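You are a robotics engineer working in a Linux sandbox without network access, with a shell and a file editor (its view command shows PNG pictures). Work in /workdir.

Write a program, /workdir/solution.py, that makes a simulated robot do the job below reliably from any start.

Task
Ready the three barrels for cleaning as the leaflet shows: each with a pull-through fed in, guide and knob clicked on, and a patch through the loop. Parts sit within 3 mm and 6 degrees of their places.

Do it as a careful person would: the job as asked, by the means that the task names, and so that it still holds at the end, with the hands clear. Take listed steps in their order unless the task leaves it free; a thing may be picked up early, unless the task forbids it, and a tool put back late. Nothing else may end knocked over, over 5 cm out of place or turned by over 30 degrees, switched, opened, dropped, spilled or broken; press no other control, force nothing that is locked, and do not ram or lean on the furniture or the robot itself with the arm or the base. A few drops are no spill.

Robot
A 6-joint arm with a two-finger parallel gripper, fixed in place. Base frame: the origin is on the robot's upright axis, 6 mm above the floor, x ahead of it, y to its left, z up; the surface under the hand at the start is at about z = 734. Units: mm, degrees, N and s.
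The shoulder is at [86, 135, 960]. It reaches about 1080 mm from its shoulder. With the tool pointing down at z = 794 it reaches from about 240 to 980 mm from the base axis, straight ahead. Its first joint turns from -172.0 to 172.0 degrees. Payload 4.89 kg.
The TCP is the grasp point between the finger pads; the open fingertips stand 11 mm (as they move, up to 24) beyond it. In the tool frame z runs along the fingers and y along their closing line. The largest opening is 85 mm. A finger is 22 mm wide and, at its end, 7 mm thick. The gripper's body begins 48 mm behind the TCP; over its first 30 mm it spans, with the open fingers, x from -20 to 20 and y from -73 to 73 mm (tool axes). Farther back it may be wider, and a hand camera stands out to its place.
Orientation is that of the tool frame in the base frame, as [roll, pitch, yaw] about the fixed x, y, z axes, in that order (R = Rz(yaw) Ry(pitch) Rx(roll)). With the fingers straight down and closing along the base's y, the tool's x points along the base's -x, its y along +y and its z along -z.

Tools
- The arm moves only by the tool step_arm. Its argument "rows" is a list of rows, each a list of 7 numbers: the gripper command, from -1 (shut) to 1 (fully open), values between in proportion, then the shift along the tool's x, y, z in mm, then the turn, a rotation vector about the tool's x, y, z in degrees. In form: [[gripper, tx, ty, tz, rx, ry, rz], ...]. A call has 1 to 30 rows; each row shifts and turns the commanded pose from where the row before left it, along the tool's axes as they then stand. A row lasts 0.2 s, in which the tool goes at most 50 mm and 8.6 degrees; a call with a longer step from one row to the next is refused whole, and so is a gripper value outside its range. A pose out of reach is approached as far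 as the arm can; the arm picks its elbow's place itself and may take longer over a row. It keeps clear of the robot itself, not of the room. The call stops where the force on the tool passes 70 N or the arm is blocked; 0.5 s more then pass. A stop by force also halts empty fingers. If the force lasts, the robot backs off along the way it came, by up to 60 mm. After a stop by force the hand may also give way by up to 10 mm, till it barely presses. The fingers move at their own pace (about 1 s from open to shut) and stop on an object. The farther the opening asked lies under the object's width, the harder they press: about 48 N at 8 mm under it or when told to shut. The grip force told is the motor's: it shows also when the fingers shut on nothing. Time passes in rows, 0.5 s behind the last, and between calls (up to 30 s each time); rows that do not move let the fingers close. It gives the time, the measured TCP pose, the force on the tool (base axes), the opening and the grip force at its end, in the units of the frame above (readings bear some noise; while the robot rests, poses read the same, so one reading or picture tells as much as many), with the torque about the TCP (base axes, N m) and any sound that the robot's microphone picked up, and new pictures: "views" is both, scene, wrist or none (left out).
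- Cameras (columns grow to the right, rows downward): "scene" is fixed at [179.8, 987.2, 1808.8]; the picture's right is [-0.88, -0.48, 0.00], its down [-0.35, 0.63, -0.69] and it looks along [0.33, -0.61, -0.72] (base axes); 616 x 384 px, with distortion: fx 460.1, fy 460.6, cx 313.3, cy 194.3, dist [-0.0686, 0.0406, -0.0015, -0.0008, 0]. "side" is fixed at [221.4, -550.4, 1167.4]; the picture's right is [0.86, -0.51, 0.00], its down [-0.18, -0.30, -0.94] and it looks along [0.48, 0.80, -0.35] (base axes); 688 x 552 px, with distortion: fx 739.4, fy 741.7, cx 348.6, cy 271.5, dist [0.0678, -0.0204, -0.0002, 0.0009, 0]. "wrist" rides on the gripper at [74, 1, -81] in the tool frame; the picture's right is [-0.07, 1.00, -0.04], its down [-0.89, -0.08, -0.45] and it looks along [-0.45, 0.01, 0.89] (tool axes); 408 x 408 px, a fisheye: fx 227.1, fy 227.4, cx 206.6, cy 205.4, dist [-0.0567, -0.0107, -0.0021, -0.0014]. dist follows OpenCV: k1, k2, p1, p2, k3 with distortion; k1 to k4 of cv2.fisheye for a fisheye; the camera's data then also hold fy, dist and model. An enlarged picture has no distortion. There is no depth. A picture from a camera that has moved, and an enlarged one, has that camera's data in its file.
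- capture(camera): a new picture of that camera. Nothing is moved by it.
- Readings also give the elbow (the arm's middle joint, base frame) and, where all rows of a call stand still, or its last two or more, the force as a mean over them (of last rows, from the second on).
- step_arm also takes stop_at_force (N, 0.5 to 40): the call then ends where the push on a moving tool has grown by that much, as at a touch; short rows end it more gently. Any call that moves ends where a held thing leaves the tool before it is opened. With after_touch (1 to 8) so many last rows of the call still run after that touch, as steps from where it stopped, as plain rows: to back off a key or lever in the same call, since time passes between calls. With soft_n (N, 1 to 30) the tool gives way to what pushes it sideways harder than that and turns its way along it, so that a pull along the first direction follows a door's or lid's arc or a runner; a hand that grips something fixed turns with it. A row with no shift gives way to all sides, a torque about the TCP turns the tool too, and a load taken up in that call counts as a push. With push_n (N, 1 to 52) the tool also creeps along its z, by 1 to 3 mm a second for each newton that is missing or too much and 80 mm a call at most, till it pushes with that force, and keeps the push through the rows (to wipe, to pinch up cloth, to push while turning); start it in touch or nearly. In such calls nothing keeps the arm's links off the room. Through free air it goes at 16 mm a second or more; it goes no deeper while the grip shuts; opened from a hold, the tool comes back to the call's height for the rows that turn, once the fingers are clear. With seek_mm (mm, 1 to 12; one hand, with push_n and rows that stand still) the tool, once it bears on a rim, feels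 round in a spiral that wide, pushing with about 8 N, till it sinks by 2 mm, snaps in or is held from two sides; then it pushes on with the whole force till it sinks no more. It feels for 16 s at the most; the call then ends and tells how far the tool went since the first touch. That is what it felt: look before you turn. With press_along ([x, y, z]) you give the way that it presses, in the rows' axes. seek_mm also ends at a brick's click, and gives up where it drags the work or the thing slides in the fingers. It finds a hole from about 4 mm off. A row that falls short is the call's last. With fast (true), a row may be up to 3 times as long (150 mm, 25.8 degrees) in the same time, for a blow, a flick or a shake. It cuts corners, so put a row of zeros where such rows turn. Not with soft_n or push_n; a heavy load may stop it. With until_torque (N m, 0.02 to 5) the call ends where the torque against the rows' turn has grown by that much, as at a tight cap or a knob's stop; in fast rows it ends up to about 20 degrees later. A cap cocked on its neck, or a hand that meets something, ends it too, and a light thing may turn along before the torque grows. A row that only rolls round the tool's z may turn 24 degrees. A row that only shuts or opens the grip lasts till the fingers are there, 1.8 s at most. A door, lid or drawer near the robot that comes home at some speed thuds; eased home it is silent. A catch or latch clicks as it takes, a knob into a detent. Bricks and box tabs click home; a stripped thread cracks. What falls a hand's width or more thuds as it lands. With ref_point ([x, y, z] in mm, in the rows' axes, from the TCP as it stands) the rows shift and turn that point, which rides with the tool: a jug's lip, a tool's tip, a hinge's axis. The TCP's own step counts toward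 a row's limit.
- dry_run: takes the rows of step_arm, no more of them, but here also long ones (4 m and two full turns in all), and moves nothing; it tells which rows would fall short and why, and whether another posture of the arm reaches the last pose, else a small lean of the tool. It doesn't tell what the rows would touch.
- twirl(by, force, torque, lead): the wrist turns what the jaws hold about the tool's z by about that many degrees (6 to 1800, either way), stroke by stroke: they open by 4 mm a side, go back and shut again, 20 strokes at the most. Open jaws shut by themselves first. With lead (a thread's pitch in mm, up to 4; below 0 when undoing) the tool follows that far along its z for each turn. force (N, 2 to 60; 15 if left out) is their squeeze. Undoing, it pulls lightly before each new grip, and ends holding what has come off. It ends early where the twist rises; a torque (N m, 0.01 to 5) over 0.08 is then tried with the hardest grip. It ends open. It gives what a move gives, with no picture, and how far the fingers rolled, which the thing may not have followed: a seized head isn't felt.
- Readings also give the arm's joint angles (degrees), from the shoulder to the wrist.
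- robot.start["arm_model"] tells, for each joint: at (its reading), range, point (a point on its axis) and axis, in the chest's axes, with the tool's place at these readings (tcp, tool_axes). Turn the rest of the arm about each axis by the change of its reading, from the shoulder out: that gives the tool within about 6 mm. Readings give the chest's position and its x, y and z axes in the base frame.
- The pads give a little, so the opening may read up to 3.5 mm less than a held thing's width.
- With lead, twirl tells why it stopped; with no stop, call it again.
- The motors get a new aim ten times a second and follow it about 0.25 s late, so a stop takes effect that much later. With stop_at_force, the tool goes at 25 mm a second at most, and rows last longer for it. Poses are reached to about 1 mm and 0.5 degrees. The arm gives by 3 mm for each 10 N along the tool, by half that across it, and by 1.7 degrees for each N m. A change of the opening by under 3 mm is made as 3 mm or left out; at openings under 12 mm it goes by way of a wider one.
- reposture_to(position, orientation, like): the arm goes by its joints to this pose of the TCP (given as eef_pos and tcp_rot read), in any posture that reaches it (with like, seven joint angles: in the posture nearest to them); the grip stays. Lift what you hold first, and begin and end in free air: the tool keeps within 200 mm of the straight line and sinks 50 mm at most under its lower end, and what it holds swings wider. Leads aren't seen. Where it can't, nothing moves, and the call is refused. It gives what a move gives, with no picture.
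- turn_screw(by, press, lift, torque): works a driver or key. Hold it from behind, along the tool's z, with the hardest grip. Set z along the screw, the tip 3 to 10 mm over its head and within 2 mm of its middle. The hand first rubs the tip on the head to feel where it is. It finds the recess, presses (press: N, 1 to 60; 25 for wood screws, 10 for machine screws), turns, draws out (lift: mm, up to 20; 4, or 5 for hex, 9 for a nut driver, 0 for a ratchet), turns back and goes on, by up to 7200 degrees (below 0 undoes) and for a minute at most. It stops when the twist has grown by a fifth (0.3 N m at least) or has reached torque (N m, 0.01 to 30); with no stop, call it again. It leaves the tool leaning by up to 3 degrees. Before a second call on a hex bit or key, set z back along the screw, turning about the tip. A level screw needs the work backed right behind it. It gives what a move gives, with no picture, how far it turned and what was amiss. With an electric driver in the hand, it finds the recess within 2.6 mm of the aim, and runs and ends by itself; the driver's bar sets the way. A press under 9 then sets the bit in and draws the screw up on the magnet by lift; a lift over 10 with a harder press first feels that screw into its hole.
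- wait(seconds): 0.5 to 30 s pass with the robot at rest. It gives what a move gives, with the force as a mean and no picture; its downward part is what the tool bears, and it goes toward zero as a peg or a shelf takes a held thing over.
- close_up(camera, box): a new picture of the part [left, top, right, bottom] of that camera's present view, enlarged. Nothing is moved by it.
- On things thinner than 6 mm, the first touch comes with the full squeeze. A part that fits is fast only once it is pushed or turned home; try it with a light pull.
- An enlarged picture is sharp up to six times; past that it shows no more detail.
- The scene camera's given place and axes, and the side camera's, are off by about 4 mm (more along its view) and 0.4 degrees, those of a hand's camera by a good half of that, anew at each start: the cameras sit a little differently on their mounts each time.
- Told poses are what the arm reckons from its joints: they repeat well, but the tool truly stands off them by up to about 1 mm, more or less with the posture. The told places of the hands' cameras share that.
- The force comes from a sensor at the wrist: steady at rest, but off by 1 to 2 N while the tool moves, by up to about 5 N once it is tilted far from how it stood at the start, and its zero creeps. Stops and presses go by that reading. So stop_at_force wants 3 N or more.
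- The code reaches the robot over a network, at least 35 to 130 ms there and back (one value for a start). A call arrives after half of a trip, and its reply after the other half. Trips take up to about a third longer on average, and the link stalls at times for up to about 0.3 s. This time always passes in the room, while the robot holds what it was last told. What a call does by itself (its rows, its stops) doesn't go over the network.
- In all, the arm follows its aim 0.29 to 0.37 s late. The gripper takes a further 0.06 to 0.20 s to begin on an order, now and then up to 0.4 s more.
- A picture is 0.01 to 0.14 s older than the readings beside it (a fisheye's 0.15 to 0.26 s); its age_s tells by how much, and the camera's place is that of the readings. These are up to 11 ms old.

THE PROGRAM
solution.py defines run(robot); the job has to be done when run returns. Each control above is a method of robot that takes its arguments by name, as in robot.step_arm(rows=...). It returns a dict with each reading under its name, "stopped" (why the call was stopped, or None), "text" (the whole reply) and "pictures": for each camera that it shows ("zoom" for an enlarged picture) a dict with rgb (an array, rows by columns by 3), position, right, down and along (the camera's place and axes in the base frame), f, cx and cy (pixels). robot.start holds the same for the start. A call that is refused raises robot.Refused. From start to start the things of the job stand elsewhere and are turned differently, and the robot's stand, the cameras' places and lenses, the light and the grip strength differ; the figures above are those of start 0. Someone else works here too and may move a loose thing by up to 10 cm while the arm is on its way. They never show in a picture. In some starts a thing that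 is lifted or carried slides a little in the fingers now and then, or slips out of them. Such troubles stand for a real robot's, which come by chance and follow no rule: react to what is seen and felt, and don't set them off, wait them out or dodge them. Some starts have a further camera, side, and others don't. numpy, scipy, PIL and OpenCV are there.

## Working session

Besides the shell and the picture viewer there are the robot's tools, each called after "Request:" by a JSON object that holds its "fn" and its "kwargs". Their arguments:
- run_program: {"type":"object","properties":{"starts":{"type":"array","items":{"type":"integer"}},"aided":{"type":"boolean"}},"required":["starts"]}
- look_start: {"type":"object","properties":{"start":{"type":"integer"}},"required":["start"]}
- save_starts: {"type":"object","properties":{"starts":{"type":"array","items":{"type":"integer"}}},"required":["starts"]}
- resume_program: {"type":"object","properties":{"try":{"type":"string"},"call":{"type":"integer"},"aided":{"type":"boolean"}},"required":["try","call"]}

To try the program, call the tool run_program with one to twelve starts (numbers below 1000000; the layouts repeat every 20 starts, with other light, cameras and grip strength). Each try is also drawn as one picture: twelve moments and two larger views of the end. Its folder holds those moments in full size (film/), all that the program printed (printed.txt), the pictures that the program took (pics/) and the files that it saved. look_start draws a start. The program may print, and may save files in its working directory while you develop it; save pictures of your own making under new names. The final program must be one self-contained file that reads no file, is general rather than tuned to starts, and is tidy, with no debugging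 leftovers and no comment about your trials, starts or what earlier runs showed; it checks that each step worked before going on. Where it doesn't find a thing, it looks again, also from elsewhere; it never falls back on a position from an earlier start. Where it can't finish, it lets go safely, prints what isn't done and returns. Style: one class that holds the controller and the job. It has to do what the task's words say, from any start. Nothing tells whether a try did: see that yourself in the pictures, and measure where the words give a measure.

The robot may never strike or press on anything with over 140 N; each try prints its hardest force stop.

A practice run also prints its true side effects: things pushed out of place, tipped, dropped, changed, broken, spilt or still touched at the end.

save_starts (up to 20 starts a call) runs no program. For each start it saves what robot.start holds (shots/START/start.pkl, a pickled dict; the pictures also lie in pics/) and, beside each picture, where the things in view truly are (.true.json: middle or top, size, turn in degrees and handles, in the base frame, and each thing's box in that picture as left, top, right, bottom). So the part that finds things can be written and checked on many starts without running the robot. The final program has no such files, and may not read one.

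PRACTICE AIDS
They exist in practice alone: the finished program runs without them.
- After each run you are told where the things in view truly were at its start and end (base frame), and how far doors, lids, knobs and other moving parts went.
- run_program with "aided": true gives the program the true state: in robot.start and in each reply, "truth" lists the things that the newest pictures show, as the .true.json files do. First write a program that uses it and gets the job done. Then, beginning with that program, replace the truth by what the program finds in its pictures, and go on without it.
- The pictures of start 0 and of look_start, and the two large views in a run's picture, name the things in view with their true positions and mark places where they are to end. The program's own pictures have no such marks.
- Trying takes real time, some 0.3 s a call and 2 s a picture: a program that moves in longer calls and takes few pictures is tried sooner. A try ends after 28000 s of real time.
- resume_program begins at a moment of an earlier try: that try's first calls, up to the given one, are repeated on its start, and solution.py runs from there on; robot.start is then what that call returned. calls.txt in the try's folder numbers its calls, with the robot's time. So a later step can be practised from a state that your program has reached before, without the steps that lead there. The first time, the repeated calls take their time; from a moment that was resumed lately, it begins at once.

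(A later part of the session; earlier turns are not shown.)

```bash
cd /workdir && sed -n 1,520p src/e_job.py
```

```text
# ---------------------------------------------------------------- the job

# For each part, in the leaflet's order: where along its axis and from which sides it may be gripped, how far the
# fingertips go past that point, its width there, the opening that holds it, its place in its lane, and the likely
# errors (shift, swing) of a rough pose from the search, for a part as it is laid out and for one that has been upset.
BORE = pose((0, 0, 44.7), turn(Y * -0.5))
PARTS = {
    'barrel': Record(grips=(25, 0, -25), sides=(0,), depth=6, width=14, squeeze=0, place=BORE @ pose((-17.1, 0, 0)),
                     doubt=((5, 1.5, 2), (1.5, 0.5, 1.5)), upset=((6, 5, 4), (12, 2, 3))),
    'guide': Record(grips=(1,), sides=(0, 180), depth=4.8, width=22.5, squeeze=0, place=BORE @ pose((86.3, 0, 0)),
                    doubt=(2.5, (0, 1, 8)), upset=(4, (0, 12, 15))),
    'pull-through': Record(grips=(-35, -12, 12), sides=(180,), depth=6, width=3, squeeze=0, place=BORE @ pose((-9.5, 0, -1)),
                           doubt=((5, 1, 1.5), (20, 0.2, 0.6)), upset=((8, 3, 4), (25, 1.5, 1))),
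    'knob': Record(grips=(0,), sides=(0,), depth=4.8, width=22.5, squeeze=0, place=BORE @ pose((-150, 0, -1)),
                   doubt=(2.5, (0, 1, 8)), upset=(4, (0, 12, 15))),
    'patch': Record(grips=(17,), sides=(0, 180), depth=6, width=9, squeeze=5.5, place=pose((CUP_X, 0, 45.3), UPRIGHT),
                    doubt=(3, (0, 2, 2)), upset=(4, (0, 12, 12))),
}
ROUGH_TABLE, RACK_TOP = 734, 9
MOST_TRIES = 14
WORK_LOW, WORK_HIGH = (400, -360), (1060, 830)
SURE_MATCH, GOOD_MATCH, FAIR_MATCH = 0.68, 0.52, 0.42
NUDGES = 0.9 * np.array([(0, 0), (0, 1), (0, -1), (1, 0), (-1, 0), (0, 2), (0, -2)])
ROD, ROD_OPENING = 'pull-through', 15
FINGER_ROOM = 8.6
WEAVE = ((-11, 0.2, -1.4), (-3, 0.2, 1.7), (3, -0.4, -0.6))
# How a barrel can rest aslant in the mouth of a pocket: its roll, and the offset and height of its axis there.
CRADLES = ((45, 6.9, 46.5), (60, 6.7, 45.4), (90, 4, 46.3), (120, 4, 50))


class Mishap(Exception):
    """A step went wrong; a new attempt may mend it."""


def holds_of(part, anyhow):
    """The ways to hold a part, but for the roll about its axis.

    To be moved anyhow, it may be held gently anywhere along its length, and a short one also askew or by its ends.
    """
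    spec, half = PARTS[part.kind], -part.shape.low[0] - 1
    grips, sides = ((0, *np.linspace(-half, half, 10) * 0.93), (0, 180)) if anyhow else (spec.grips, spec.sides)
    width, length = spec.width * part.scale, 2 * half * part.scale
    for grip, side, pitch in product(grips, sides, PITCHES):
        yield Record(at=pose(X * grip * part.scale, turn(Y * pitch) @ turn(Z * side) @ DOWN), skew=0,
                     width=width, squeeze=max(spec.squeeze, anyhow * (width - 4)), depth=spec.depth,
                     cost=min(abs(grip - grips[0]) / 2, 20 + abs(grip) / 20))
    for aside, side, pitch in product((0, 8, -8), range(0, 360, 30), (0, 12, -12) if anyhow and half < 30 else ()):
        straight, skew = np.abs(heading(side)[:2])
        if side % 180:
            yield Record(at=pose(axes=turn(Y * pitch) @ turn(Z * side) @ DOWN) @ pose(X * aside), skew=skew,
                         width=skew * length + straight * width, squeeze=(width if side % 90 else length) - 4,
                         depth=spec.depth - 4 * skew ** 6, cost=abs(aside) / 2 + 30 * straight ** 0.3)


class Job:
    def __init__(self, robot):
        self.robot = robot
        self.read(robot.start)
        self.opening = 85
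        self.lens = robot.start['pictures']['wrist']
        self.mount = inv(self.tool) @ camera_of(self.lens)
        self.stand = None
        self.white = np.zeros(3)
        self.survey_shifts = cycle((0, 0, -60, 30))
        self.first_views = None
        self.false_sightings = []
        self.loose = []
        self.placed = {}
        self.done = set()
        self.laid_out = []
        self.held = None
        self.step = None
        self.tries = Counter()
        self.clicked = set()
        self.shaken = False

    # ------------------------------------------------------------ what is known

    @property
    def scale(self):
        return self.stand.scale

    @property
    def table(self):
        return self.stand.pose[2, 3] if self.stand else ROUGH_TABLE

    @property
    def snapped(self):
        return self.step in self.clicked

    def on_stand(self, *point):
        return apply(frame_of(self.stand), point)

    def lanes(self):
        """The lanes in the order of work: the farthest first, so that the hand need not reach over finished ones."""
        return sorted(LANES, key=lambda lane: -norm(self.on_stand(0, lane, 0) - SHOULDER))

    def carried(self, tool):
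        return changed(self.held, pose=tool @ self.held.in_hand)

    def things(self):
        return ([self.stand] if self.stand else []) + self.loose + list(self.placed.values())

    def goal(self, kind, lane):
        """A part's place. What lines up with a bore follows the barrel, which has some play in the stand."""
        def nominal(name):
            place = PARTS[name].place
            return self.stand.pose @ pose((place[:3, 3] + Y * lane) * self.scale, place[:3, :3])

        if kind in ('barrel', 'patch'):
            return nominal(kind)
        return self.placed['barrel', lane].pose @ inv(nominal('barrel')) @ nominal(kind)

    def bore(self, lane, x):
        """The frame on the axis of a lane's barrel, at the stand's x."""
        return self.placed['barrel', lane].pose @ pose(X * (x - PARTS['barrel'].place[0, 3]) * self.scale)

    def error_of(self, kind, lane):
        """A placed part's pose in the frame of its goal."""
        return inv(self.goal(kind, lane)) @ self.placed[kind, lane].pose

    # ------------------------------------------------------------ moving

    def read(self, reply):
        self.tool = pose(reply['eef_pos'], Rotation.from_euler('xyz', reply['tcp_rot'], degrees=True).as_matrix())
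        self.width = reply['grip_width']
        self.gripping = self.width > 1.2 and reply['grip_force'] > 1
        self.force = np.array(reply.get('mean force', reply['force']))

    def move(self, *goals, step=40, rest=0, touch=None):
        """Through the goals, from the measured pose. Tells whether a touch of that many newtons ended it early."""
        poses = [self.tool]
        for goal in goals:
            poses += path(poses[-1], goal, step)
        poses += poses[-1:] * rest
        steps = [inv(before) @ after for before, after in zip(poses, poses[1:])]
        rows = np.array([[self.opening / 42.5 - 1, *by[:3, 3], *turn_vector(by[:3, :3])] for by in steps]).tolist()
        for first in range(0, len(rows), 30):
            reply = self.robot.step_arm(rows=rows[first:first + 30], **({'stop_at_force': touch} if touch else {}))
            self.read(reply)
            if any(sound in reply['text'] for sound in ('snap', 'click')):
                self.clicked.add(self.step)
            if reply['stopped']:
                if touch and 'force' in reply['stopped']:
                    return True
                raise Mishap(reply['stopped'])
        return False

    def settle(self, goal):
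        """To the goal, making up for what the joints' friction leaves undone."""
        for _ in range(3):
            self.move(goal, step=15, rest=1)
            if norm(self.tool[:3, 3] - goal[:3, 3]) < 0.5:
                break

    def set_fingers(self, opening):
        self.opening = opening
        self.move(rest=3)

    def press(self, force, limit):
        """Creep along the fingers, no farther than the limit, till they bear with that force. Tells whether they do."""
        self.move(rest=3)
        start, free = self.tool, self.force
        for _ in range(20):
            missing = force - (free - self.force) @ start[:3, 2]
            if missing < 0.6 or (inv(start) @ self.tool)[2, 3] > limit:
                break
            self.move(self.tool @ pose(Z * np.clip(0.4 * missing, 0.6, 1)), rest=3)
        return missing < 0.6

    def lifted(self, tool):
        """The pose, raised so far that the hand and what it holds pass over everything."""
        moving = [hand(tool, self.opening)] + ([self.carried(tool)] if self.held else [])
        lowest = min(points_of(part)[:, 2].min() for part in moving)
        highest = max([points_of(other)[:, 2].max() for other in self.things()] + [self.table + 65])
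        return shifted(tool, Z * max(highest + 14 - lowest, 0))

    def travel(self, goal, opening=None):
        """Up, across, and to the goal or to the lowest safe place over it."""
        up = self.lifted(self.tool)
        if up[2, 3] > self.tool[2, 3] + 3:
            self.move(up, step=25)
        if opening is not None:
            self.opening = opening
        self.move(self.lifted(goal), rest=2 if self.held or abs(self.width - self.opening) < 3 else 5)

    def descend(self, tool, spare=0):
        """Bring the open fingers to a pose along their own line, or till they touch with that much to spare."""
        free = self.force
        if not self.move(tool @ pose(-Z * 40), tool, step=8, touch=8):
            self.settle(tool @ pose(-Z * 1.5 * ((free - self.force) @ tool[:3, 2] > 4)))
        elif (inv(self.tool) @ tool)[2, 3] < spare:
            self.move(self.tool @ pose(-Z * 2))
        else:
            self.move(tool @ pose(-Z * 45), step=15)
            raise Mishap('the fingers met something on their way')

    # ------------------------------------------------------------ seeing

    def look(self, points, margin):
        """An enlarged picture of the points and about that many millimetres around them."""
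        lens, local = self.lens, apply(inv(self.tool @ self.mount), np.reshape(points, (-1, 3)))
        off_axis = np.arccos(unit(local)[:, 2:])
        radius = lens['f'] * off_axis * np.polyval([*lens['dist'][::-1], 1], off_axis ** 2)
        pixels = (lens['cx'], lens['cy']) + radius * unit(local[:, :2])
        half = np.ptp(pixels, axis=0).max() / 2 + lens['f'] * np.arctan(margin / norm(local, axis=1).mean())
        half, middle = int(np.clip(half, 30, 125)), (pixels.min(0) + pixels.max(0)) / 2
        column, row = np.clip(middle, half, np.array(lens['rgb'].shape[1::-1]) - half).astype(int).tolist()
        reply = self.robot.close_up(camera='wrist', box=[column - half, row - half, column + half, row + half])
        blockers = [hand(self.tool, self.width), *self.things()] + ([self.carried(self.tool)] if self.held else [])
        return view_of(reply['pictures']['zoom'], self.tool @ self.mount, blockers)

    def look_along(self, part):
        """Enlarged pictures of those stretches of a part that are before the camera."""
        low, high = part.shape.low[0], part.shape.high[0]
        count = int((high - low) / 110) + 1
        centres = apply(frame_of(part), np.outer(low + (np.arange(count) + 0.5) * (high - low) / count, X))
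        return [self.look(centre, (high - low) / count / 2 + 15) for centre in centres
                if angle(apply(inv(self.tool @ self.mount), centre), Z) < 44]

    def face(self, point, azimuth, tilt, distance):
        """Bring the camera to look at a point from that side, tilted so far from overhead."""
        axes = turn(Z * azimuth) @ DOWN
        eye = point + distance * turn(Z * azimuth) @ turn(Y * tilt) @ Z
        self.travel(within_reach(pose(eye - axes @ self.mount[:3, 3], axes), point), None if self.held else 85)

    def overview(self, x, y):
        point = np.array([x, y, self.table])
        self.face(point, 180, 7, 420)
        return self.look(point, 190)

    def survey(self):
        """Pictures of the whole work area, each time from other places."""
        shift = next(self.survey_shifts)
        across = np.arange(-170, 650, 195) + shift
        return [self.overview(x, y) for x, row in ((620 + shift, across), (840 + shift, across[::-1])) for y in row]

    def find_stand(self):
        for _ in range(3):
            views = self.survey()
            for rough in search('stand', views, self.white, WORK_LOW, WORK_HIGH, self.table, 1, 3):
                rough.pose = shifted(rough.pose, -Z * PLATE_TOP)
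                stand = best_fit([changed(way, scale=scale) for way in either_way(rough) for scale in (0.93, 1.03)],
                                 showing(views, rough), 6, (0, 0, 3), 0.04)
                if stand.match > GOOD_MATCH:
                    self.stand = stand
                    return views
        raise Mishap('the stand is not to be seen')

    def calibrate(self):
        """Measure how the camera sits on the hand, the stand's place and scale, and the colour of the light."""
        views, yaw = [], heading_of(self.stand.pose[:3, 0])
        inward = yaw + 90 * np.sign((SHOULDER - self.stand.pose[:3, 3]) @ self.stand.pose[:3, 1])
        for x, azimuth in ((95, yaw), (-20, inward), (95, yaw + 180)):
            self.face(self.on_stand(x, 0, 25), azimuth, 20, 210)
            views.append(self.look(self.on_stand(x, 0, 25), 85))

        def stand_at(by):
            return changed(self.stand, pose=self.stand.pose @ pose(by[:3], turn(Z * by[3])), scale=self.scale + by[4])

        def mount_at(by):
            return pose(self.mount[:3, 3] + (by[5], by[6], 0), self.mount[:3, :3] @ turn(by[7:10]))

        by, match = fit(lambda by: [(stand_at(by), view)
                                    for view in wobbled(views, by[10:], inv(self.mount) @ mount_at(by))],
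                        [3, 3, 4, 0.7, 0.012, 3, 3, 0.3, 0.3, 0.3, *[0.04] * 6])
        self.stand, self.mount = stand_at(by), mount_at(by)
        self.set_fingers(30)
        view = changed(self.look(apply(self.tool, (11, 0, 6)), 33), blockers=[])
        marks = best_fit([pads(self.tool @ pose(Z * z), self.width) for z in range(-8, 9, 2)], [view], (0.2, 0.3, 2), 0)
        if min(match, marks.match) < SURE_MATCH:
            raise Mishap('the camera could not be calibrated')
        depth = (inv(self.tool) @ marks.pose)[2, 3]
        self.mount, self.stand.pose = shifted(self.mount, -Z * depth), shifted(self.stand.pose, Z * depth)
        view = self.look(self.on_stand(POCKET_X, 0, 36), 75)
        rims = [self.on_stand(POCKET_X + x, lane + y, 36) for lane in LANES for x in range(-18, 19, 3) for y in (-13, 13)]
        grey = np.median(sample(view.tone, project(view, [rims]))[0], axis=0)
        self.white = grey - grey.mean()

    def accounted_for(self, rough):
        """Whether the lines of sight to a rough pose meet a known part, or what stands on the stand's plate."""
        heights = np.arange(0, 80, 2)
        lines = axis_of(rough)[1:4, None] + np.outer(self.table + heights - rough.pose[2, 3], rough.sight)
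        parts = [part for part in self.things()[1:] if (part.kind, rough.kind) != (ROD, 'barrel')]
        gaps = np.minimum(clearance(parts, lines).min(1), clearance([self.stand], lines[:, heights > 17]).min(1))
        return np.median(gaps) < 3

    def recognise(self, guess, views, shift, upset=True):
        """The part as the views show it: about as the guess has it, or else upset in any way that it may lie."""
        spec = PARTS[guess.kind]
        part = best_whole_fit(either_way(guess), views, shift, spec.doubt[1])
        if upset and part.match < SURE_MATCH:
            core = cropped(guess, norm(guess.shape.edges[:, 1:3], axis=1) < spec.width / 2 + 1)
            fallen = changed(best_whole_fit(postures(core, self.table), views, *spec.upset), shape=guess.shape)
            for _ in range(2):
                fallen = best_whole_fit(lookalikes(fallen), views, (4, 1.5, 1.5), spec.upset[1] * np.array([1, 0.4, 0.4]))
            if fallen.match > part.match + 0.06:
                return fallen
        return part

    def sightings(self, kind, views):
        """Rough poses of what has the colour of that kind, and of what has turned up since the first survey."""
        def not_new(rough):
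            return self.accounted_for(rough) or clearance(self.laid_out, rough.pose[None, :3, 3])[0] < 3

        scene = kind, views, self.white, WORK_LOW, WORK_HIGH, self.table, self.scale
        new = search(*scene, 6, not_new, self.first_views) if self.first_views else []
        return search(*scene, 10, self.accounted_for) + new

    def take_stock(self, kinds, views, rank=0):
        """Add the parts of these kinds which the views show best to the loose ones, till three of each are known."""
        def wanted():
            return sum(other.kind == kind for other in self.things()) < len(LANES)

        def sure(part):
            return part.match > SURE_MATCH and len(showing(views, part)) > 1

        def merit(part):
            misses = sum(norm(part.pose[:2, 3] - spot[:2]) < part.shape.high[0] for spot in self.false_sightings)
            return part.match * part.score ** 0.3 * 0.8 ** misses * (1.15 if sure(part) else 1)

        for (upset, least), kind in product(((False, SURE_MATCH - 0.04), (True, GOOD_MATCH)), kinds):
            if wanted() and (upset or not self.first_views):
                parts = [self.recognise(rough, showing(views, rough), PARTS[kind].doubt[0], upset)
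                         for rough in self.sightings(kind, views)]
                DEV.cands.append(parts)
                for part in sorted(parts, key=merit, reverse=True):
                    if wanted() and part.match > least and not self.known_already(part):
                        self.loose.append(changed(part, sure=sure(part), rank=rank if sure(part) else 1))

    def known_already(self, part):
        """Whether a part would lie where something else is."""
        return clearance(self.things(), part.pose[None, :3, 3])[0] < PARTS[part.kind].width / 4

    def inspect(self, part, least=GOOD_MATCH, afar=False):
        """The part as measured from two sides, or None if it is not there. A doubtful sight gets a second round."""
        for aside in (0, 25):
            middle, views = part.pose[:3, 3], []
            if afar or part.kind in ('barrel', 'patch'):
                tilt, azimuths = 26, heading_of(SHOULDER - middle) + np.array([-50, 50])
            elif part.kind == ROD:
                tilt, azimuths = 22, heading_of(part.pose[:3, 0]) + np.array([-90, 90])
            else:
                tilt, azimuths = 34, heading_of(part.pose[:3, 0]) + np.array([0, 180])
            for azimuth in sorted(azimuths + aside, key=lambda azimuth: angle(heading(azimuth), self.tool[:3, 0])):
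                self.face(middle, azimuth, tilt, 440 if afar else 230)
                views += self.look_along(part)
            seen = self.recognise(part, views, 2.5)
            if seen.match > SURE_MATCH or seen.match < 0.35:
                break
            part = seen if seen.match > GOOD_MATCH else part
        return changed(seen, views=views, sure=True) if seen.match > least else None

    def find(self, kind):
        """A loose part of that kind, freshly measured. What is not where it was is looked for all over.

        A doubtful sighting may be a mere picture on something tall, so it is first checked from afar.
        """
        self.false_sightings = []
        for _ in range(4):
            known = [part for part in self.loose if part.kind == kind]
            if known:
                expected = min(known, key=lambda part: (part.rank, norm(part.pose[:3, 3] - SHOULDER)))
                self.loose = [part for part in self.loose if part is not expected]
                least = GOOD_MATCH if kind == 'patch' else SURE_MATCH - 0.05
                part = expected if expected.sure else self.inspect(expected, least - 0.03, afar=True)
                part = part and self.inspect(part, least)
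                if part and not self.known_already(part):
                    return part
                self.false_sightings.append(expected.pose[:3, 3])
            self.take_stock([kind], self.survey(), -1)
        self.tries[self.step] += 4
        raise Mishap(f'no {kind} is to be seen')

    def move_stand(self, stand):
        for part in self.placed.values():
            part.pose = stand.pose @ inv(self.stand.pose) @ part.pose
        self.stand = stand

    def follow_stand(self, lane, x):
        """Measure the stand and a lane's barrel anew from where the hand is. Tells whether the stand was there."""
        view = self.look(self.on_stand(x, lane / 2, 30), 70)
        guesses = [changed(self.stand, pose=self.stand.pose @ pose(X * drag)) for drag in (0, -8, 8)]
        stand = best_fit(guesses, [view], (2, 1.5, 0), (0, 0, 0.4))
        if stand.match < FAIR_MATCH:
            return False
        self.move_stand(stand)
        if ('barrel', lane) in self.placed:
            barrel = changed(self.placed['barrel', lane], pose=self.goal('barrel', lane))
            barrel = fitted(barrel, [view], (0.4, 0.4, 0), (0, 0, 0.15), wobble=0)
            if barrel.match > GOOD_MATCH:
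                self.placed['barrel', lane] = barrel
        return True

    def find_stand_again(self):
        middle = self.stand.pose[:2, 3]
        views = [self.overview(*self.on_stand(x, 0, 0)[:2]) for x in (-130, 130)]
        guesses = [self.stand]
        for rough in search('stand', views, self.white, middle - 330, middle + 330, self.table, self.scale, 3):
            guesses += [changed(self.stand, pose=shifted(way.pose, -Z * PLATE_TOP)) for way in either_way(rough)
                        if way.pose[:3, 0] @ self.stand.pose[:3, 0] > 0]
        views = [changed(view, blockers=view.blockers[:1]) for view in views]
        self.move_stand(best_fit(guesses, views, (7, 7, 0), (0, 0, 3)))

    def check_lane(self, lane, x, axes, opening=None):
        """Look at a lane from just over its point x, with the tool's axes as they will stand there."""
        for _ in range(3):
            point = self.on_stand(x, lane, 35)
            self.travel(within_reach(pose(point - axes @ (45, 0, 95), axes), point), opening)
            if self.follow_stand(lane, x):
                return
            self.find_stand_again()
        raise Mishap('the stand is not to be seen')

    def see_rod(self, lane, low, high, offsets, rolls=(0,)):
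        """Measure a lane's pull-through by its stretch from low to high. Tells whether that was to be seen."""
        rod, along = self.placed[ROD, lane], self.error_of(ROD, lane)[0, 3]
        piece = cropped(rod, (rod.shape.edges[:, 0] > low) & (rod.shape.edges[:, 0] < high))
        guesses = [changed(piece, pose=rolled(self.goal(ROD, lane) @ pose(X * (along + offset)), roll))
                   for offset in offsets for roll in rolls]
        view = self.look(np.vstack([points_of(guess) for guess in guesses]), 8)
        seen = best_fit(guesses, [view], (1.5, 0.7, 0.2), (12 * (len(rolls) > 1), 0, 0), 0, 0.02)
        if seen.match > 0.45:
            rod.pose = seen.pose
        return seen.match > 0.45

    def see_tip(self, lane):
        return self.see_rod(lane, TIP_X - 1, NECK_X + 20, np.arange(-3, 13, 3))

    def see_neck(self, lane):
        """How much of the dark rod shows between the muzzle and its brass tip."""
        rod, muzzle = self.placed[ROD, lane], self.bore(lane, MUZZLE_X)
        lengths = np.arange(-2, 30, 0.1)
        line = apply(muzzle, np.outer(-lengths, X) - Z)
        view = self.look(line, 8)
        across = unit(np.cross(muzzle[:3, 0], view.camera[:3, 3] - line[0]))
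        tone = sample(view.tone, project(view, [line + by * across for by in (-1, -0.5, 0, 0.5, 1)])) - self.white
        brass = np.median(tone[..., 0] - tone[..., 2], axis=0)
        neck = lengths[np.cumsum(np.clip(brass - 0.42, -0.2, 0.2)).argmin()]
        DEV.neck = view, apply(muzzle, (-neck, 0, -1)), brass
        rod.pose = muzzle @ pose((-neck - NECK_X * self.scale, 0, -1.2))
        return neck

    def see_loop(self, lane, offsets):
        return self.see_rod(lane, CRIMP_X - 1, END_X + 1, offsets, range(-75, 90, 30))

    def see_held(self, in_hand, shift, swing):
        """Where and how well the held part is seen in the tool's frame, and whether that looks other than the given pose.

        Only its side towards the camera shows. The pads leave it free in their own plane only, and flatten a patch.
        """
        part, spec = changed(self.held, pose=self.tool @ in_hand), PARTS[self.held.kind]
        part = cropped(part, apply(inv(self.tool), points_of(part))[:, 0] > -18)
        view = self.look(points_of(part), 14)
        grip = apply(in_hand, X * part.grip)
        soft = spec.squeeze > 0
        girth = min((self.width - 0.5) / spec.width / self.scale, 1) if soft else 1

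        def slid(by):
            return rolled(shifted(swung(in_hand, by[3:6], grip), by[:3]), by[6])

        def shown(by):
            return changed(part, pose=self.tool @ np.diag([1, girth + by[7], 1, 1]) @ slid(by))

        by, match = fit(lambda by: [(shown(by), view)],
                        [shift[0], 0.4, shift[1], 0.7, swing, 0.7, 4 * (part.kind == 'barrel'), 0.07 * soft])
        moved = match > 0 and outline_shift(shown(by * (np.arange(8) == 7)), shown(by), view) > 3.5
        return Record(in_hand=slid(by), match=match, moved=moved)

    def follow_held(self, seen):
        if seen.match < FAIR_MATCH:
            raise Mishap(f'the {self.held.kind} is not in the fingers as it should be')
        self.held.in_hand = seen.in_hand

    def check_held(self, swing=4):
        """Follow any slide of the held part since it was last seen."""
        seen = self.see_held(self.held.in_hand, (0.5, 2.5), swing)
        if seen.moved or seen.match < FAIR_MATCH:
            self.follow_held(seen)
            self.held.slid = True

    # ------------------------------------------------------------ handling

    def room(self, tool, opening):
        """How much room the hand has at that pose; below zero if it can't get there and away."""
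        return clearance(self.things(), points_of(hand(tool, opening)), 10).min() if workable(tool) else -1

    def tool_for(self, goal, in_hand, width, may_roll, room=0):
        """The most upright tool pose that brings a part of that width, held so, to its goal; None if there is none."""
        tools = goal @ (ROLLS if may_roll else ROLLS[:1]) @ inv(in_hand)
        cost = tilt_of(tools) - tools[:, :3, 0] @ self.tool[:3, 0]
        for tool in tools[np.argsort(cost)]:
            if tilt_of(tool) < 60 and self.room(tool, width + 10) >= room:
                return tool
        return None

    def plan_grasp(self, part, goal, anyhow=False):
        """The grasp, as upright as reach and neighbours allow, that takes the part to its goal; None if there is none."""
        floor = min(self.table + 11, points_of(part)[:, 2].min() + 0.5)
        options = []
        for hold in holds_of(part, anyhow):
            tools, placing = part.pose @ ROLLS @ hold.at, tilt_of(goal @ ROLLS @ hold.at)
            placing = placing if part.kind == 'barrel' else placing.min()
            costs = hold.cost + tilt_of(tools) + placing - tools[:, :3, 0] @ self.tool[:3, 0]
            usable = np.maximum(tilt_of(tools), placing) < 60
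            options += [(cost, hold, tool) for cost, tool in zip(costs[usable], tools[usable])]
        best = None
        for (cost, hold, tool), gap in product(sorted(options, key=lambda option: option[0]), (12, 7)):
            if best and cost > best.cost:
                break
            tool, opening = tool @ pose(Z * (hold.depth - fingertip(hold.width))), hold.width + gap
            depth = min(points_of(hand(tool, width))[:, 2].min() for width in (hold.width, opening))
            back = max(floor - depth, 0) / -tool[2, 2]
            tool = tool @ pose(-Z * back)
            along = abs(tool[:3, 2] @ part.pose[:3, 0])
            bite = (hold.depth - back) * np.sqrt(max(1 - along ** 2, 0)) + 11 * along + 4 * hold.skew ** 6
            if bite < 0.5 or (tool @ self.mount)[2, 3] < floor + 55:
                continue
```

```bash
cd /workdir && sed -n 520,990p src/e_job.py
```

```text
                continue
            room = self.room(tool, opening)
            cost += 4 * back + 4 * max(6 - room, 0) + 3 * (12 - gap)
            cost += sum(2 * max(20 - norm(fingertips(tool, opening) - spot, axis=1).min(), 0) for spot in part.bad_spots)
            if room > 0.5 and not (best and cost > best.cost):
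                if self.tool_for(goal, inv(tool) @ part.pose, hold.width, part.kind != 'barrel', 1) is not None:
                    best = changed(hold, cost=cost, on_part=inv(part.pose) @ tool, opening=opening, back=back, bite=bite)
        return best

    def pick(self, part, grasp):
        """Take the part, with a last look from just over it, and lift it. Near the ground the fingers feel for that."""
        part.bad_spots += tuple(fingertips(part.pose @ grasp.on_part, grasp.opening))
        self.travel(part.pose @ grasp.on_part @ pose(-Z * 65), grasp.opening)
        views = self.look_along(part)
        if views and fitted(part, views, 1, (2, 0.5, 0.5)).match < FAIR_MATCH:
            raise Mishap(f'the {part.kind} has moved')
        part = fitted(part, views + part.views, 0.7, (part.kind == 'barrel', 0.3, 0.5))
        tool = part.pose @ grasp.on_part
        if grasp.back > 3:
            self.descend(tool @ pose(-Z * 2.5))
            if self.press(3, grasp.back):
                self.move(self.tool @ pose(Z * (fingertip(grasp.opening) - fingertip(grasp.width) - 1.3)))
        else:
            self.descend(tool, 3.5 - grasp.back)
        self.set_fingers(grasp.squeeze)
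        if self.width > grasp.width + 1:
            self.set_fingers(grasp.opening)
            self.move(self.tool @ pose(-Z * 2), rest=2)
            self.set_fingers(grasp.squeeze)
        if not (self.gripping and PARTS[part.kind].width * self.scale - 4 < self.width < grasp.width + 2):
            raise Mishap(f'the fingers missed the {part.kind}')
        self.held = changed(part, in_hand=inv(self.tool) @ part.pose, grip=grasp.at[0, 3], slid=False, bad_spots=())
        if not grasp.skew:
            in_hand = centred(self.held.in_hand, self.held.grip)
            still, pushed = (self.see_held(in_hand, *doubt) for doubt in (((0.5, 0.4), 0.25), ((4, 0.8), 4)))
            self.follow_held(pushed if pushed.match > still.match + 0.15 else still)
        way_out = self.way_out()
        self.move(*(shifted(self.tool, way_out + Z * rise) for rise in (2, 25)[not way_out.any():]), step=8)

    def way_out(self):
        """The least shift along the ground from where the hand and its part rise without lifting another part."""
        points = np.vstack([points_of(self.carried(self.tool)), points_of(hand(self.tool, self.width))])
        rising = np.vstack([points + Z * rise for rise in range(6, 36, 6)])
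        shifts = [heading(degrees) * length for length in (0, 3, 6, 9) for degrees in range(0, 360, 45)]
        return max(shifts, key=lambda shift: clearance(self.things()[1:], rising + shift, 1).min())

    def release(self):
        """Open the fingers a little, and draw them off the part."""
        part, self.held = self.carried(self.tool), None
        self.set_fingers(self.width + 12)
        self.move(self.tool @ pose(-Z * 30), step=15)
        return part

    def aim(self, goal):
        """The tool pose that brings the held part to the goal."""
        tool = self.tool_for(goal, self.held.in_hand, self.width, self.held.kind != 'barrel')
        if tool is None:
            raise Mishap(f'the {self.held.kind} cannot be put in place as it is held')
        return tool

    def lower(self, goal, over, nudges=NUDGES):
        """Lower the held part to its goal, feeling about where it lands too high. Tells whether it got there."""
        self.travel(self.aim(goal))
        self.check_held()
        self.move(shifted(self.aim(goal), Z * (over + 4)), step=8, rest=2, touch=6)
        for nudge in nudges:
            self.check_held()
            tool = shifted(self.aim(goal), axes_along(np.cross(self.tool[:3, 1], Z))[:, :2] @ nudge)
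            self.settle(shifted(tool, Z * over))
            if not self.move(shifted(tool, Z * 2), step=3, touch=6):
                self.move(shifted(self.tool, Z * (tool[2, 3] - self.tool[2, 3])), step=1, rest=2, touch=6)
            self.check_held(swing=0)
            if self.carried(self.tool).pose[2, 3] < goal[2, 3] + 3:
                return True
            self.move(shifted(self.tool, Z * (tool[2, 3] + over - self.tool[2, 3])), step=8)
        return False

    def set_down(self, place):
        """Leave the held part at a place off the stand, lowering it till it bears."""
        tool = self.tool_for(place, self.held.in_hand, self.width, self.held.kind != 'barrel')
        if tool is None:
            tool = place @ inv(self.held.in_hand)
        self.travel(tool)
        if not self.move(shifted(tool, Z * 8), step=8, touch=6):
            self.move(shifted(tool, -Z * 8), step=2, touch=5)
        self.loose.append(self.release())

    def vacant(self, kind, *offsets):
        """The nearest free pose of those at which parts of a kind were laid out, or so far along their axes from them."""
        spots = [part.pose @ pose(X * offset) for part in self.laid_out if part.kind == kind for offset in offsets]
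        if not spots:
            raise Mishap('no free place is known')
        spots.sort(key=lambda spot: norm(spot[:3, 3] - SHOULDER))
        return max(spots, key=lambda spot: clearance(self.things(), spot[None, :3, 3], 18 if kind == ROD else 32)[0])

    def open_place(self, part):
        """Where a part is easy to grip: a pull-through on its rack, any other on the barrels' rack, standing or lying."""
        if part.kind == ROD:
            place = self.vacant(ROD, 0)
        else:
            spot, standing = self.vacant('barrel', -20, 25), abs(part.pose[2, 0]) > 0.7
            height = self.table + RACK_TOP + (part.shape.high[0 if standing else 1] - 1) * self.scale
            place = pose((*spot[:2, 3], height), UPRIGHT if standing else axes_along(spot[:3, 0] * (1, 1, 0)))
        return place if place[:3, 0] @ part.pose[:3, 0] > 0 else place @ pose(axes=turn(Z * 180))

    def lay_open(self, part):
        """Move a part into the open, by any grasp that there is room for."""
        place = self.open_place(part)
        grasp = self.plan_grasp(part, place, anyhow=True)
        if not grasp:
            raise Mishap(f'the {part.kind} lies where it cannot be gripped')
        self.pick(part, grasp)
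        self.held.rank = -1
        self.set_down(place)

    def right_barrel(self, barrel):
        """Rest a barrel aslant in the nearest pocket, where it lies on its side and one grip cannot turn it up."""
        lane, roll = self.lanes()[-1], abs(roll_of(barrel.pose))
        in_pocket = norm(barrel.pose[:3, 3] - self.goal('barrel', lane)[:3, 3]) < 15
        for (lean, offset, height), side in product(CRADLES, (1, -1)):
            block, fork = self.on_stand(POCKET_X, lane - side * offset, height), self.on_stand(FORK_X, lane, 44.2)
            rest = rolled(pose(block, axes_along(block - fork)), side * lean)
            rest = rest @ pose(X * (PARTS['barrel'].place[0, 3] - POCKET_X) * self.scale)
            grasp = self.plan_grasp(barrel, rest) if lean < roll + (-8 if in_pocket else 50) else None
            if grasp:
                self.pick(barrel, grasp)
                self.check_lane(lane, POCKET_X, self.aim(rest)[:3, :3])
                if not self.lower(rest, 16):
                    break
                return self.loose.append(changed(self.release(), rank=-1))
        raise Mishap('the barrel cannot be turned up')

    def fetch(self, kind, goal):
        """Pick up a part of that kind in such a way that it can be put at the goal.

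        One that lies awkwardly is laid better first; so is any, every other time, once a step has failed twice.
        """
        detour = self.tries[self.step] in range(3, MOST_TRIES, 2)
        for _ in range(5):
            part = self.find(kind)
            if kind == 'patch' and part.pose[2, 0] < 0:
                part.pose = part.pose @ pose(axes=turn(Z * 180))
            grasp = self.plan_grasp(part, goal)
            fallen = all(norm((part.pose - other.pose)[:3, 3]) > 5 for other in self.laid_out)
            awkward, detour = not grasp or grasp.bite < min(3.5, grasp.width - 2) or (detour and fallen), False
            try:
                if not awkward:
                    return self.pick(part, grasp)
                (self.right_barrel if kind == 'barrel' else self.lay_open)(part)
            except Mishap:
                if not self.held:
                    self.loose.append(changed(part, rank=max(part.rank, 0) + 1))
                raise
        raise Mishap(f'the {kind} does not come to lie so that it can be gripped')

    def line_up(self, goal, offset):
        """Bring the held part to stand so far along its axis from the goal, and give the tool pose for the goal."""
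        way = goal[:3, 0] * offset
        self.travel(shifted(self.aim(goal), way))
        self.check_held()
        if self.move(shifted(self.aim(goal), way + 4 * unit(way)), step=8, rest=2, touch=6):
            raise Mishap(f'the {self.held.kind} met something on the way down')
        self.check_held()
        tool = self.aim(goal)
        self.settle(shifted(tool, way))
        return tool

    # ------------------------------------------------------------ the leaflet's steps

    def seat_barrel(self, lane):
        self.check_lane(lane, POCKET_X, self.aim(self.goal('barrel', lane))[:3, :3])
        if not self.lower(self.goal('barrel', lane), 18):
            raise Mishap('the barrel does not go into its pocket')

    def click_guide(self, lane):
        for force, beyond in ((6, 1.5), (12, 3), (20, 4)):
            self.check_lane(lane, 80, self.aim(self.goal('guide', lane))[:3, :3])
            goal = self.goal('guide', lane)
            tool, inward = self.line_up(goal, 15), -goal[:3, 0]
            self.move(shifted(tool, inward * beyond), step=1.5, rest=2, touch=force)
            if self.snapped or self.move(shifted(tool, -inward * 18), step=2, touch=4):
                return self.move(tool, step=1.5)
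        raise Mishap('the guide does not click on')

    def first_stroke(self, lane):
        """Where a pull-through is when it has gone in so far that the fingers come to the guide."""
        return self.bore(lane, FUNNEL_X - PARTS[ROD].grips[0]) @ pose(X * 15)

    def start_rod(self, lane):
        self.check_lane(lane, 90, self.aim(self.first_stroke(lane))[:3, :3])
        tool = self.line_up(self.first_stroke(lane), (PARTS[ROD].grips[0] - TIP_X) * self.scale - 11)
        if self.held.slid:
            raise Mishap('the pull-through has slid in the fingers')
        start = self.tool
        if self.move(tool, step=5, touch=3.5) and norm((self.tool - tool)[:3, 3]) > 25:
            self.move(start, step=10)
            raise Mishap('the pull-through does not go into the bore')
        self.follow_stand(lane, 75)

    def feed_rod(self, lane):
        """Push the pull-through home by the end of its loop, so that it finds its own way through the bore.

        It sags while it stands far out, so the fingers rise at first. Where it binds, they back off to free it.
        """
        def pusher(along):
            sag = 0.22 * max(along / self.scale - 115, 0)
            behind = pose((END_X * self.scale + 11 + along, 0, fingertip(0) - 7 - sag), turn(Z * 180) @ DOWN)
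            return about_axis(self.goal(ROD, lane), behind)

        along = self.error_of(ROD, lane)[0, 3] + 8
        if along < 20:
            return self.centre_loop(lane, 0)
        self.check_lane(lane, CUP_X - 20, pusher(0)[:3, :3], 0)
        self.travel(pusher(along))
        self.descend(pusher(along))
        for _ in range(9):
            before = self.stand.pose
            bound = self.move(pusher(max(along - 30, 0)), step=4, rest=1, touch=3.5)
            if not self.follow_stand(lane, CUP_X - 40):
                break
            along = (inv(self.tool) @ pusher(0))[0, 3]
            self.placed[ROD, lane].pose = self.goal(ROD, lane) @ pose(X * along)
            if along < 4:
                break
            if bound or norm((self.stand.pose - before)[:3, 3]) > 3:
                self.move(self.tool @ pose(-X * 4))
        self.move(self.tool @ pose(-X * 4), self.tool @ pose((-4, 0, -30)), step=10)
        if along >= 4:
            raise Mishap('the pull-through sticks in the bore')
        self.centre_loop(lane, 0)

    def lose_rod(self, lane):
        """Have a pull-through that is not where it should be pushed in anew, from as far out as it can be."""
        self.placed[ROD, lane].pose = self.first_stroke(lane)
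        raise Mishap('the loop is not over the cup')

    def centre_loop(self, lane, offset):
        """Take the pull-through by its crimp, and shift and roll it till its loop lies open over the cup.

        As far as the guide covers the crimp, the fingers take the loop instead.
        """
        crimp = pose((LOOP_X * self.scale - 11, 0, 18), DOWN)
        nearest = (FUNNEL_X - PARTS[ROD].place[0, 3] - LOOP_X) * self.scale + 22.8
        self.check_lane(lane, CUP_X - 10, about_axis(self.goal(ROD, lane), crimp)[:3, :3], ROD_OPENING)
        goal = self.goal(ROD, lane)
        towards_robot = 38 * np.sign((goal[:3, 3] - SHOULDER) @ goal[:3, 1])
        for attempt in range(8):
            if not (self.see_loop(lane, (-3, 1, 5)) or self.see_loop(lane, range(-27, 20, 4))):
                self.lose_rod(lane)
            error = self.error_of(ROD, lane)
            roll = (roll_of(error) + 90) % 180 - 90
            if abs(error[0, 3] - offset) < 0.85 + 0.15 * attempt and abs(roll) < 35:
                return
            upright = inv(goal) @ about_axis(goal, crimp)
            covered = max(nearest - error[0, 3], 0)
            leans = (towards_robot, 0) if roll * towards_robot > 0 else (0, towards_robot)
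            leans = leans if abs(roll) >= 35 and covered < 3 else (0, 0)
            here, there = (rolled(goal @ pose(X * (x + covered)), lean) @ upright for x, lean in zip((error[0, 3], offset), leans))
            self.opening = opening = ROD_OPENING + min(covered, 14)
            if attempt == 0:
                self.descend(goal @ pose(X * (error[0, 3] + covered)) @ upright)
            self.settle(here)
            self.set_fingers(0)
            self.settle(there)
            self.set_fingers(opening)
            self.placed[ROD, lane].pose = goal @ pose(X * offset)
            self.move(goal @ pose(X * offset) @ upright, rest=2)
        raise Mishap('the loop does not stay over the cup')

    def hang_knob(self, lane):
        """Push the knob over the tip, weaving so that the tip meets the middle of the hole on the way.

        The pull-through gives way to the push, so the knob is then canted to draw it out again.
        """
        self.check_lane(lane, MUZZLE_X, self.aim(self.goal('knob', lane))[:3, :3])
        if not self.see_tip(lane):
            self.lose_rod(lane)
        along, aside, _ = self.error_of(ROD, lane)[:3, 3]
        goal = self.goal('knob', lane) @ pose(Y * aside)
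        grip = inv(goal) @ self.line_up(goal, -19)
        self.move(*(goal @ pose(X * along + point) @ grip for point in WEAVE), step=1, touch=4)
        for cant in (7.5, 9, 10):
            self.move(goal @ pose((10 * self.scale, 0, -0.3)) @ grip, step=1.5, rest=2, touch=4)
            canted = swung(shifted(grip, Z * 0.7), -Y * cant, X * 9) if not self.snapped else grip
            self.move(*(goal @ pose(X * x) @ canted for x in (9 * self.scale, -2)), step=1.5, rest=3)
            if self.see_neck(lane) > FINGER_ROOM - 2:
                return
            if cant == 9:
                self.move(goal @ pose(X * -19) @ grip, step=3, rest=2)
                if self.see_tip(lane):
                    raise Mishap('the tip does not go into the knob')

    def see_knob(self, lane):
        """Measure a hanging knob, and give how deep the tip sits in it."""
        knob = changed(self.placed['knob', lane], pose=self.placed[ROD, lane].pose @ pose(X * (TIP_X - 4) * self.scale))
        knob = fitted(knob, [self.look(points_of(knob), 12)], (2, 0.5, 0.5), (0, 4, 2))
        if knob.match < FAIR_MATCH:
            self.give_up_place('knob', lane)
        self.placed['knob', lane] = knob
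        return (inv(self.placed[ROD, lane].pose) @ knob.pose)[0, 3] / self.scale + KNOB_HALF - TIP_X

    def click_knob(self, lane):
        """Pinch the knob home: one fingertip bears on the rod behind its tip, the other is behind the knob."""
        side = np.sign((SHOULDER - self.stand.pose[:3, 3]) @ self.stand.pose[:3, 1])
        axes = turn(Y * -5) @ turn(Z * 90 * side) @ DOWN
        for force in (3, 3, 4.5, 4.5, 6, None):
            over = about_axis(self.goal('knob', lane), pose(Z * 24, axes))
            self.check_lane(lane, MUZZLE_X - 10, over[:3, :3], 55)
            neck, depth = self.see_neck(lane), self.see_knob(lane)
            if self.snapped or (force is None and depth > KNOB_DEPTH - 0.7):
                return self.centre_loop(lane, 0)
            if neck < FINGER_ROOM:
                self.centre_loop(lane, -2)
            elif force:
                gap = min((neck - 7) / 2, 1.5)
                opening = (NECK_X - TIP_X - depth + 2 * KNOB_HALF) * self.scale + gap + 2
                edge = pose((NECK_X * self.scale + gap, 0, 1.5), axes) @ pose((0, -side * opening / 2, -fingertip(opening)))
                tool = about_axis(self.placed[ROD, lane].pose, edge)
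                self.set_fingers(opening)
                self.descend(tool @ pose(-Z * 3))
                if not self.press(force, 9):
                    raise Mishap('the finger does not find the pull-through')
                self.set_fingers(2 * KNOB_HALF * self.scale + 1.5)
                self.move(self.tool @ pose(-Z * 1.5))
                self.set_fingers(self.width + 4)
                self.move(self.tool @ pose(-Z * 30), step=8)
        raise Mishap('the knob does not click on')

    def insert_patch(self, lane):
        self.check_lane(lane, CUP_X - 20, self.aim(self.goal('patch', lane))[:3, :3])
        if not self.lower(self.goal('patch', lane), 36, 2 * NUDGES[:, ::-1]):
            raise Mishap('the patch does not go through the loop into the cup')

    def reopen(self, kind, lane):
        """Count a step as not done, along with those that follow it in its lane."""
        kinds = list(PARTS)
        self.done -= {(later, lane) for later in kinds[kinds.index(kind):]}

    def give_up_place(self, kind, lane):
        self.loose.append(changed(self.placed.pop((kind, lane)), rank=-1, bad_spots=()))
        raise Mishap(f'the {kind} is not at its place')

    def confirm(self, kind, lane):
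        """See from two sides that a part sits at its place."""
        part = self.inspect(changed(self.placed[kind, lane], pose=self.goal(kind, lane), sight=Z), FAIR_MATCH)
        if part:
            self.placed[kind, lane] = part
        error = self.error_of(kind, lane)
        askew = norm(turn_vector(error[:3, :3])) if kind == 'barrel' else angle(error[:3, 0], X)
        if not part or norm(error[:3, 3]) > 3 or askew > 6:
            if part and self.snapped and norm(error[:3, 3]) < 12:
                raise Mishap(f'the {kind} is on, but off its place')
            self.give_up_place(kind, lane)

    def review(self):
        """Look over the stand, and reopen each step whose part no longer shows at its place."""
        inward = heading_of(SHOULDER - self.stand.pose[:3, 3])
        self.check_lane(0, POCKET_X, turn(Z * inward) @ DOWN, 85)
        views = []
        for point in (self.on_stand(x, 0, 40) for x in (115, 0, -110)):
            self.face(point, inward, 24, 230)
            views.append(self.look(point, 85))
        for kind, lane in sorted(self.done):
            part = self.placed[kind, lane]
            seen = fitted(part, showing(views, part), (1.5, 1, 0.5), PARTS[kind].doubt[1])
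            DEV.rev.append((seen.match, norm((seen.pose - part.pose)[:3, 3])))
            if seen.match < GOOD_MATCH or norm((seen.pose - part.pose)[:3, 3]) > 2.5:
                self.reopen(kind, lane)
        self.shaken = False

    # ------------------------------------------------------------ the whole

    def get_bearings(self):
        self.stand, self.loose, told = None, [], self.mount
        views = self.find_stand()
        self.calibrate()
        views = [changed(view, camera=view.camera @ inv(told) @ self.mount) for view in views]
        self.take_stock(PARTS, views)
        self.first_views, self.laid_out = views, list(self.loose)

    def clear_feed_line(self, lane):
        """Move any patch that stands in a pull-through's way to where the barrels have lain."""
        for patch in [part for part in self.loose if part.kind == 'patch']:
            x, y, z = apply(inv(frame_of(self.stand)), patch.pose[:3, 3])
            if 160 < x < 440 and abs(y - lane) < (38 if x < 215 else 26) and z > 20:
                self.loose = [part for part in self.loose if part is not patch]
                if patch := self.inspect(patch):
                    self.lay_open(patch)

    def install(self, kind, lane):
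        """Fetch a part, put it in its lane and finish it there."""
        put, finish = {'barrel': (self.seat_barrel, None), 'guide': (self.click_guide, None),
                       ROD: (self.start_rod, self.feed_rod), 'knob': (self.hang_knob, self.click_knob),
                       'patch': (self.insert_patch, None)}[kind]
        self.step = kind, lane
        if self.step not in self.placed:
            if kind == ROD:
                self.clear_feed_line(lane)
            if kind == 'patch' or (kind == 'knob' and self.error_of(ROD, lane)[0, 3] > 2):
                self.feed_rod(lane)
            self.fetch(kind, self.first_stroke(lane) if kind == ROD else self.goal(kind, lane))
            self.clicked.discard(self.step)
            put(lane)
            self.placed[kind, lane] = self.release()
        if finish:
            finish(lane)
        if kind != ROD:
            self.confirm(kind, lane)
        self.done.add((kind, lane))

    def free_hand(self):
        """Put a held part back where it came from, or note that it has fallen; let go of anything else."""
        self.move(rest=3)
        if self.held and self.gripping:
            self.set_down(self.held.pose)
        elif self.held:
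            fallen = self.carried(self.tool)
            fallen.pose[2, 3] = self.held.pose[2, 3]
            self.loose.append(changed(fallen, sight=Z, rank=-1, bad_spots=()))
            self.shaken |= clearance([self.stand], points_of(fallen) * (1, 1, 0) + Z * self.table).min() < 20
            self.held = None
        elif self.gripping:
            self.set_fingers(min(self.width + 12, 85))

    def attempt(self, action, *arguments):
        """Do something, starting with a free hand. Tells whether it got done."""
        try:
            if self.held or self.gripping:
                self.free_hand()
            action(*arguments)
            return True
        except (Mishap, self.robot.Refused) as mishap:
            self.report(mishap)
            return False

    def report(self, mishap):
        print(f'Mishap: {mishap}.')

    def withdraw(self):
        self.travel(within_reach(shifted(self.lifted(self.tool), Z * 100), self.tool[:3, 3]), 85)

    def next_step(self):
        """The first open step in the leaflet's order. A lane that keeps failing lets the others go first, then drops out."""
        steps = [step for step in product(PARTS, self.lanes()) if step not in self.done]
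        hopeless = {lane for kind, lane in steps if self.tries[kind, lane] >= MOST_TRIES}
        return min((step for step in steps if step[1] not in hopeless), default=None,
                   key=lambda step: (list(PARTS).index(step[0]), self.tries[step] // 5))

    def assemble(self):
        while step := self.next_step():
            self.tries[step] += 1
            if not self.attempt(self.install, *step):
                self.attempt(self.free_hand)
            if self.shaken or self.tries[step] % 4 == 0 or not self.next_step():
                self.attempt(self.review)

    def run(self):
        if any(self.attempt(self.get_bearings) for _ in range(3)):
            self.assemble()
        if not any(self.attempt(self.withdraw) for _ in range(3)):
            print('Not done: the hand is not clear.')
        for kind in PARTS:
            missing = sum((kind, lane) not in self.done for lane in LANES)
            if missing:
                print(f'Not done: {kind} in {missing} of the {len(LANES)} lanes.')


def run(robot):
    Job(robot).run()
```

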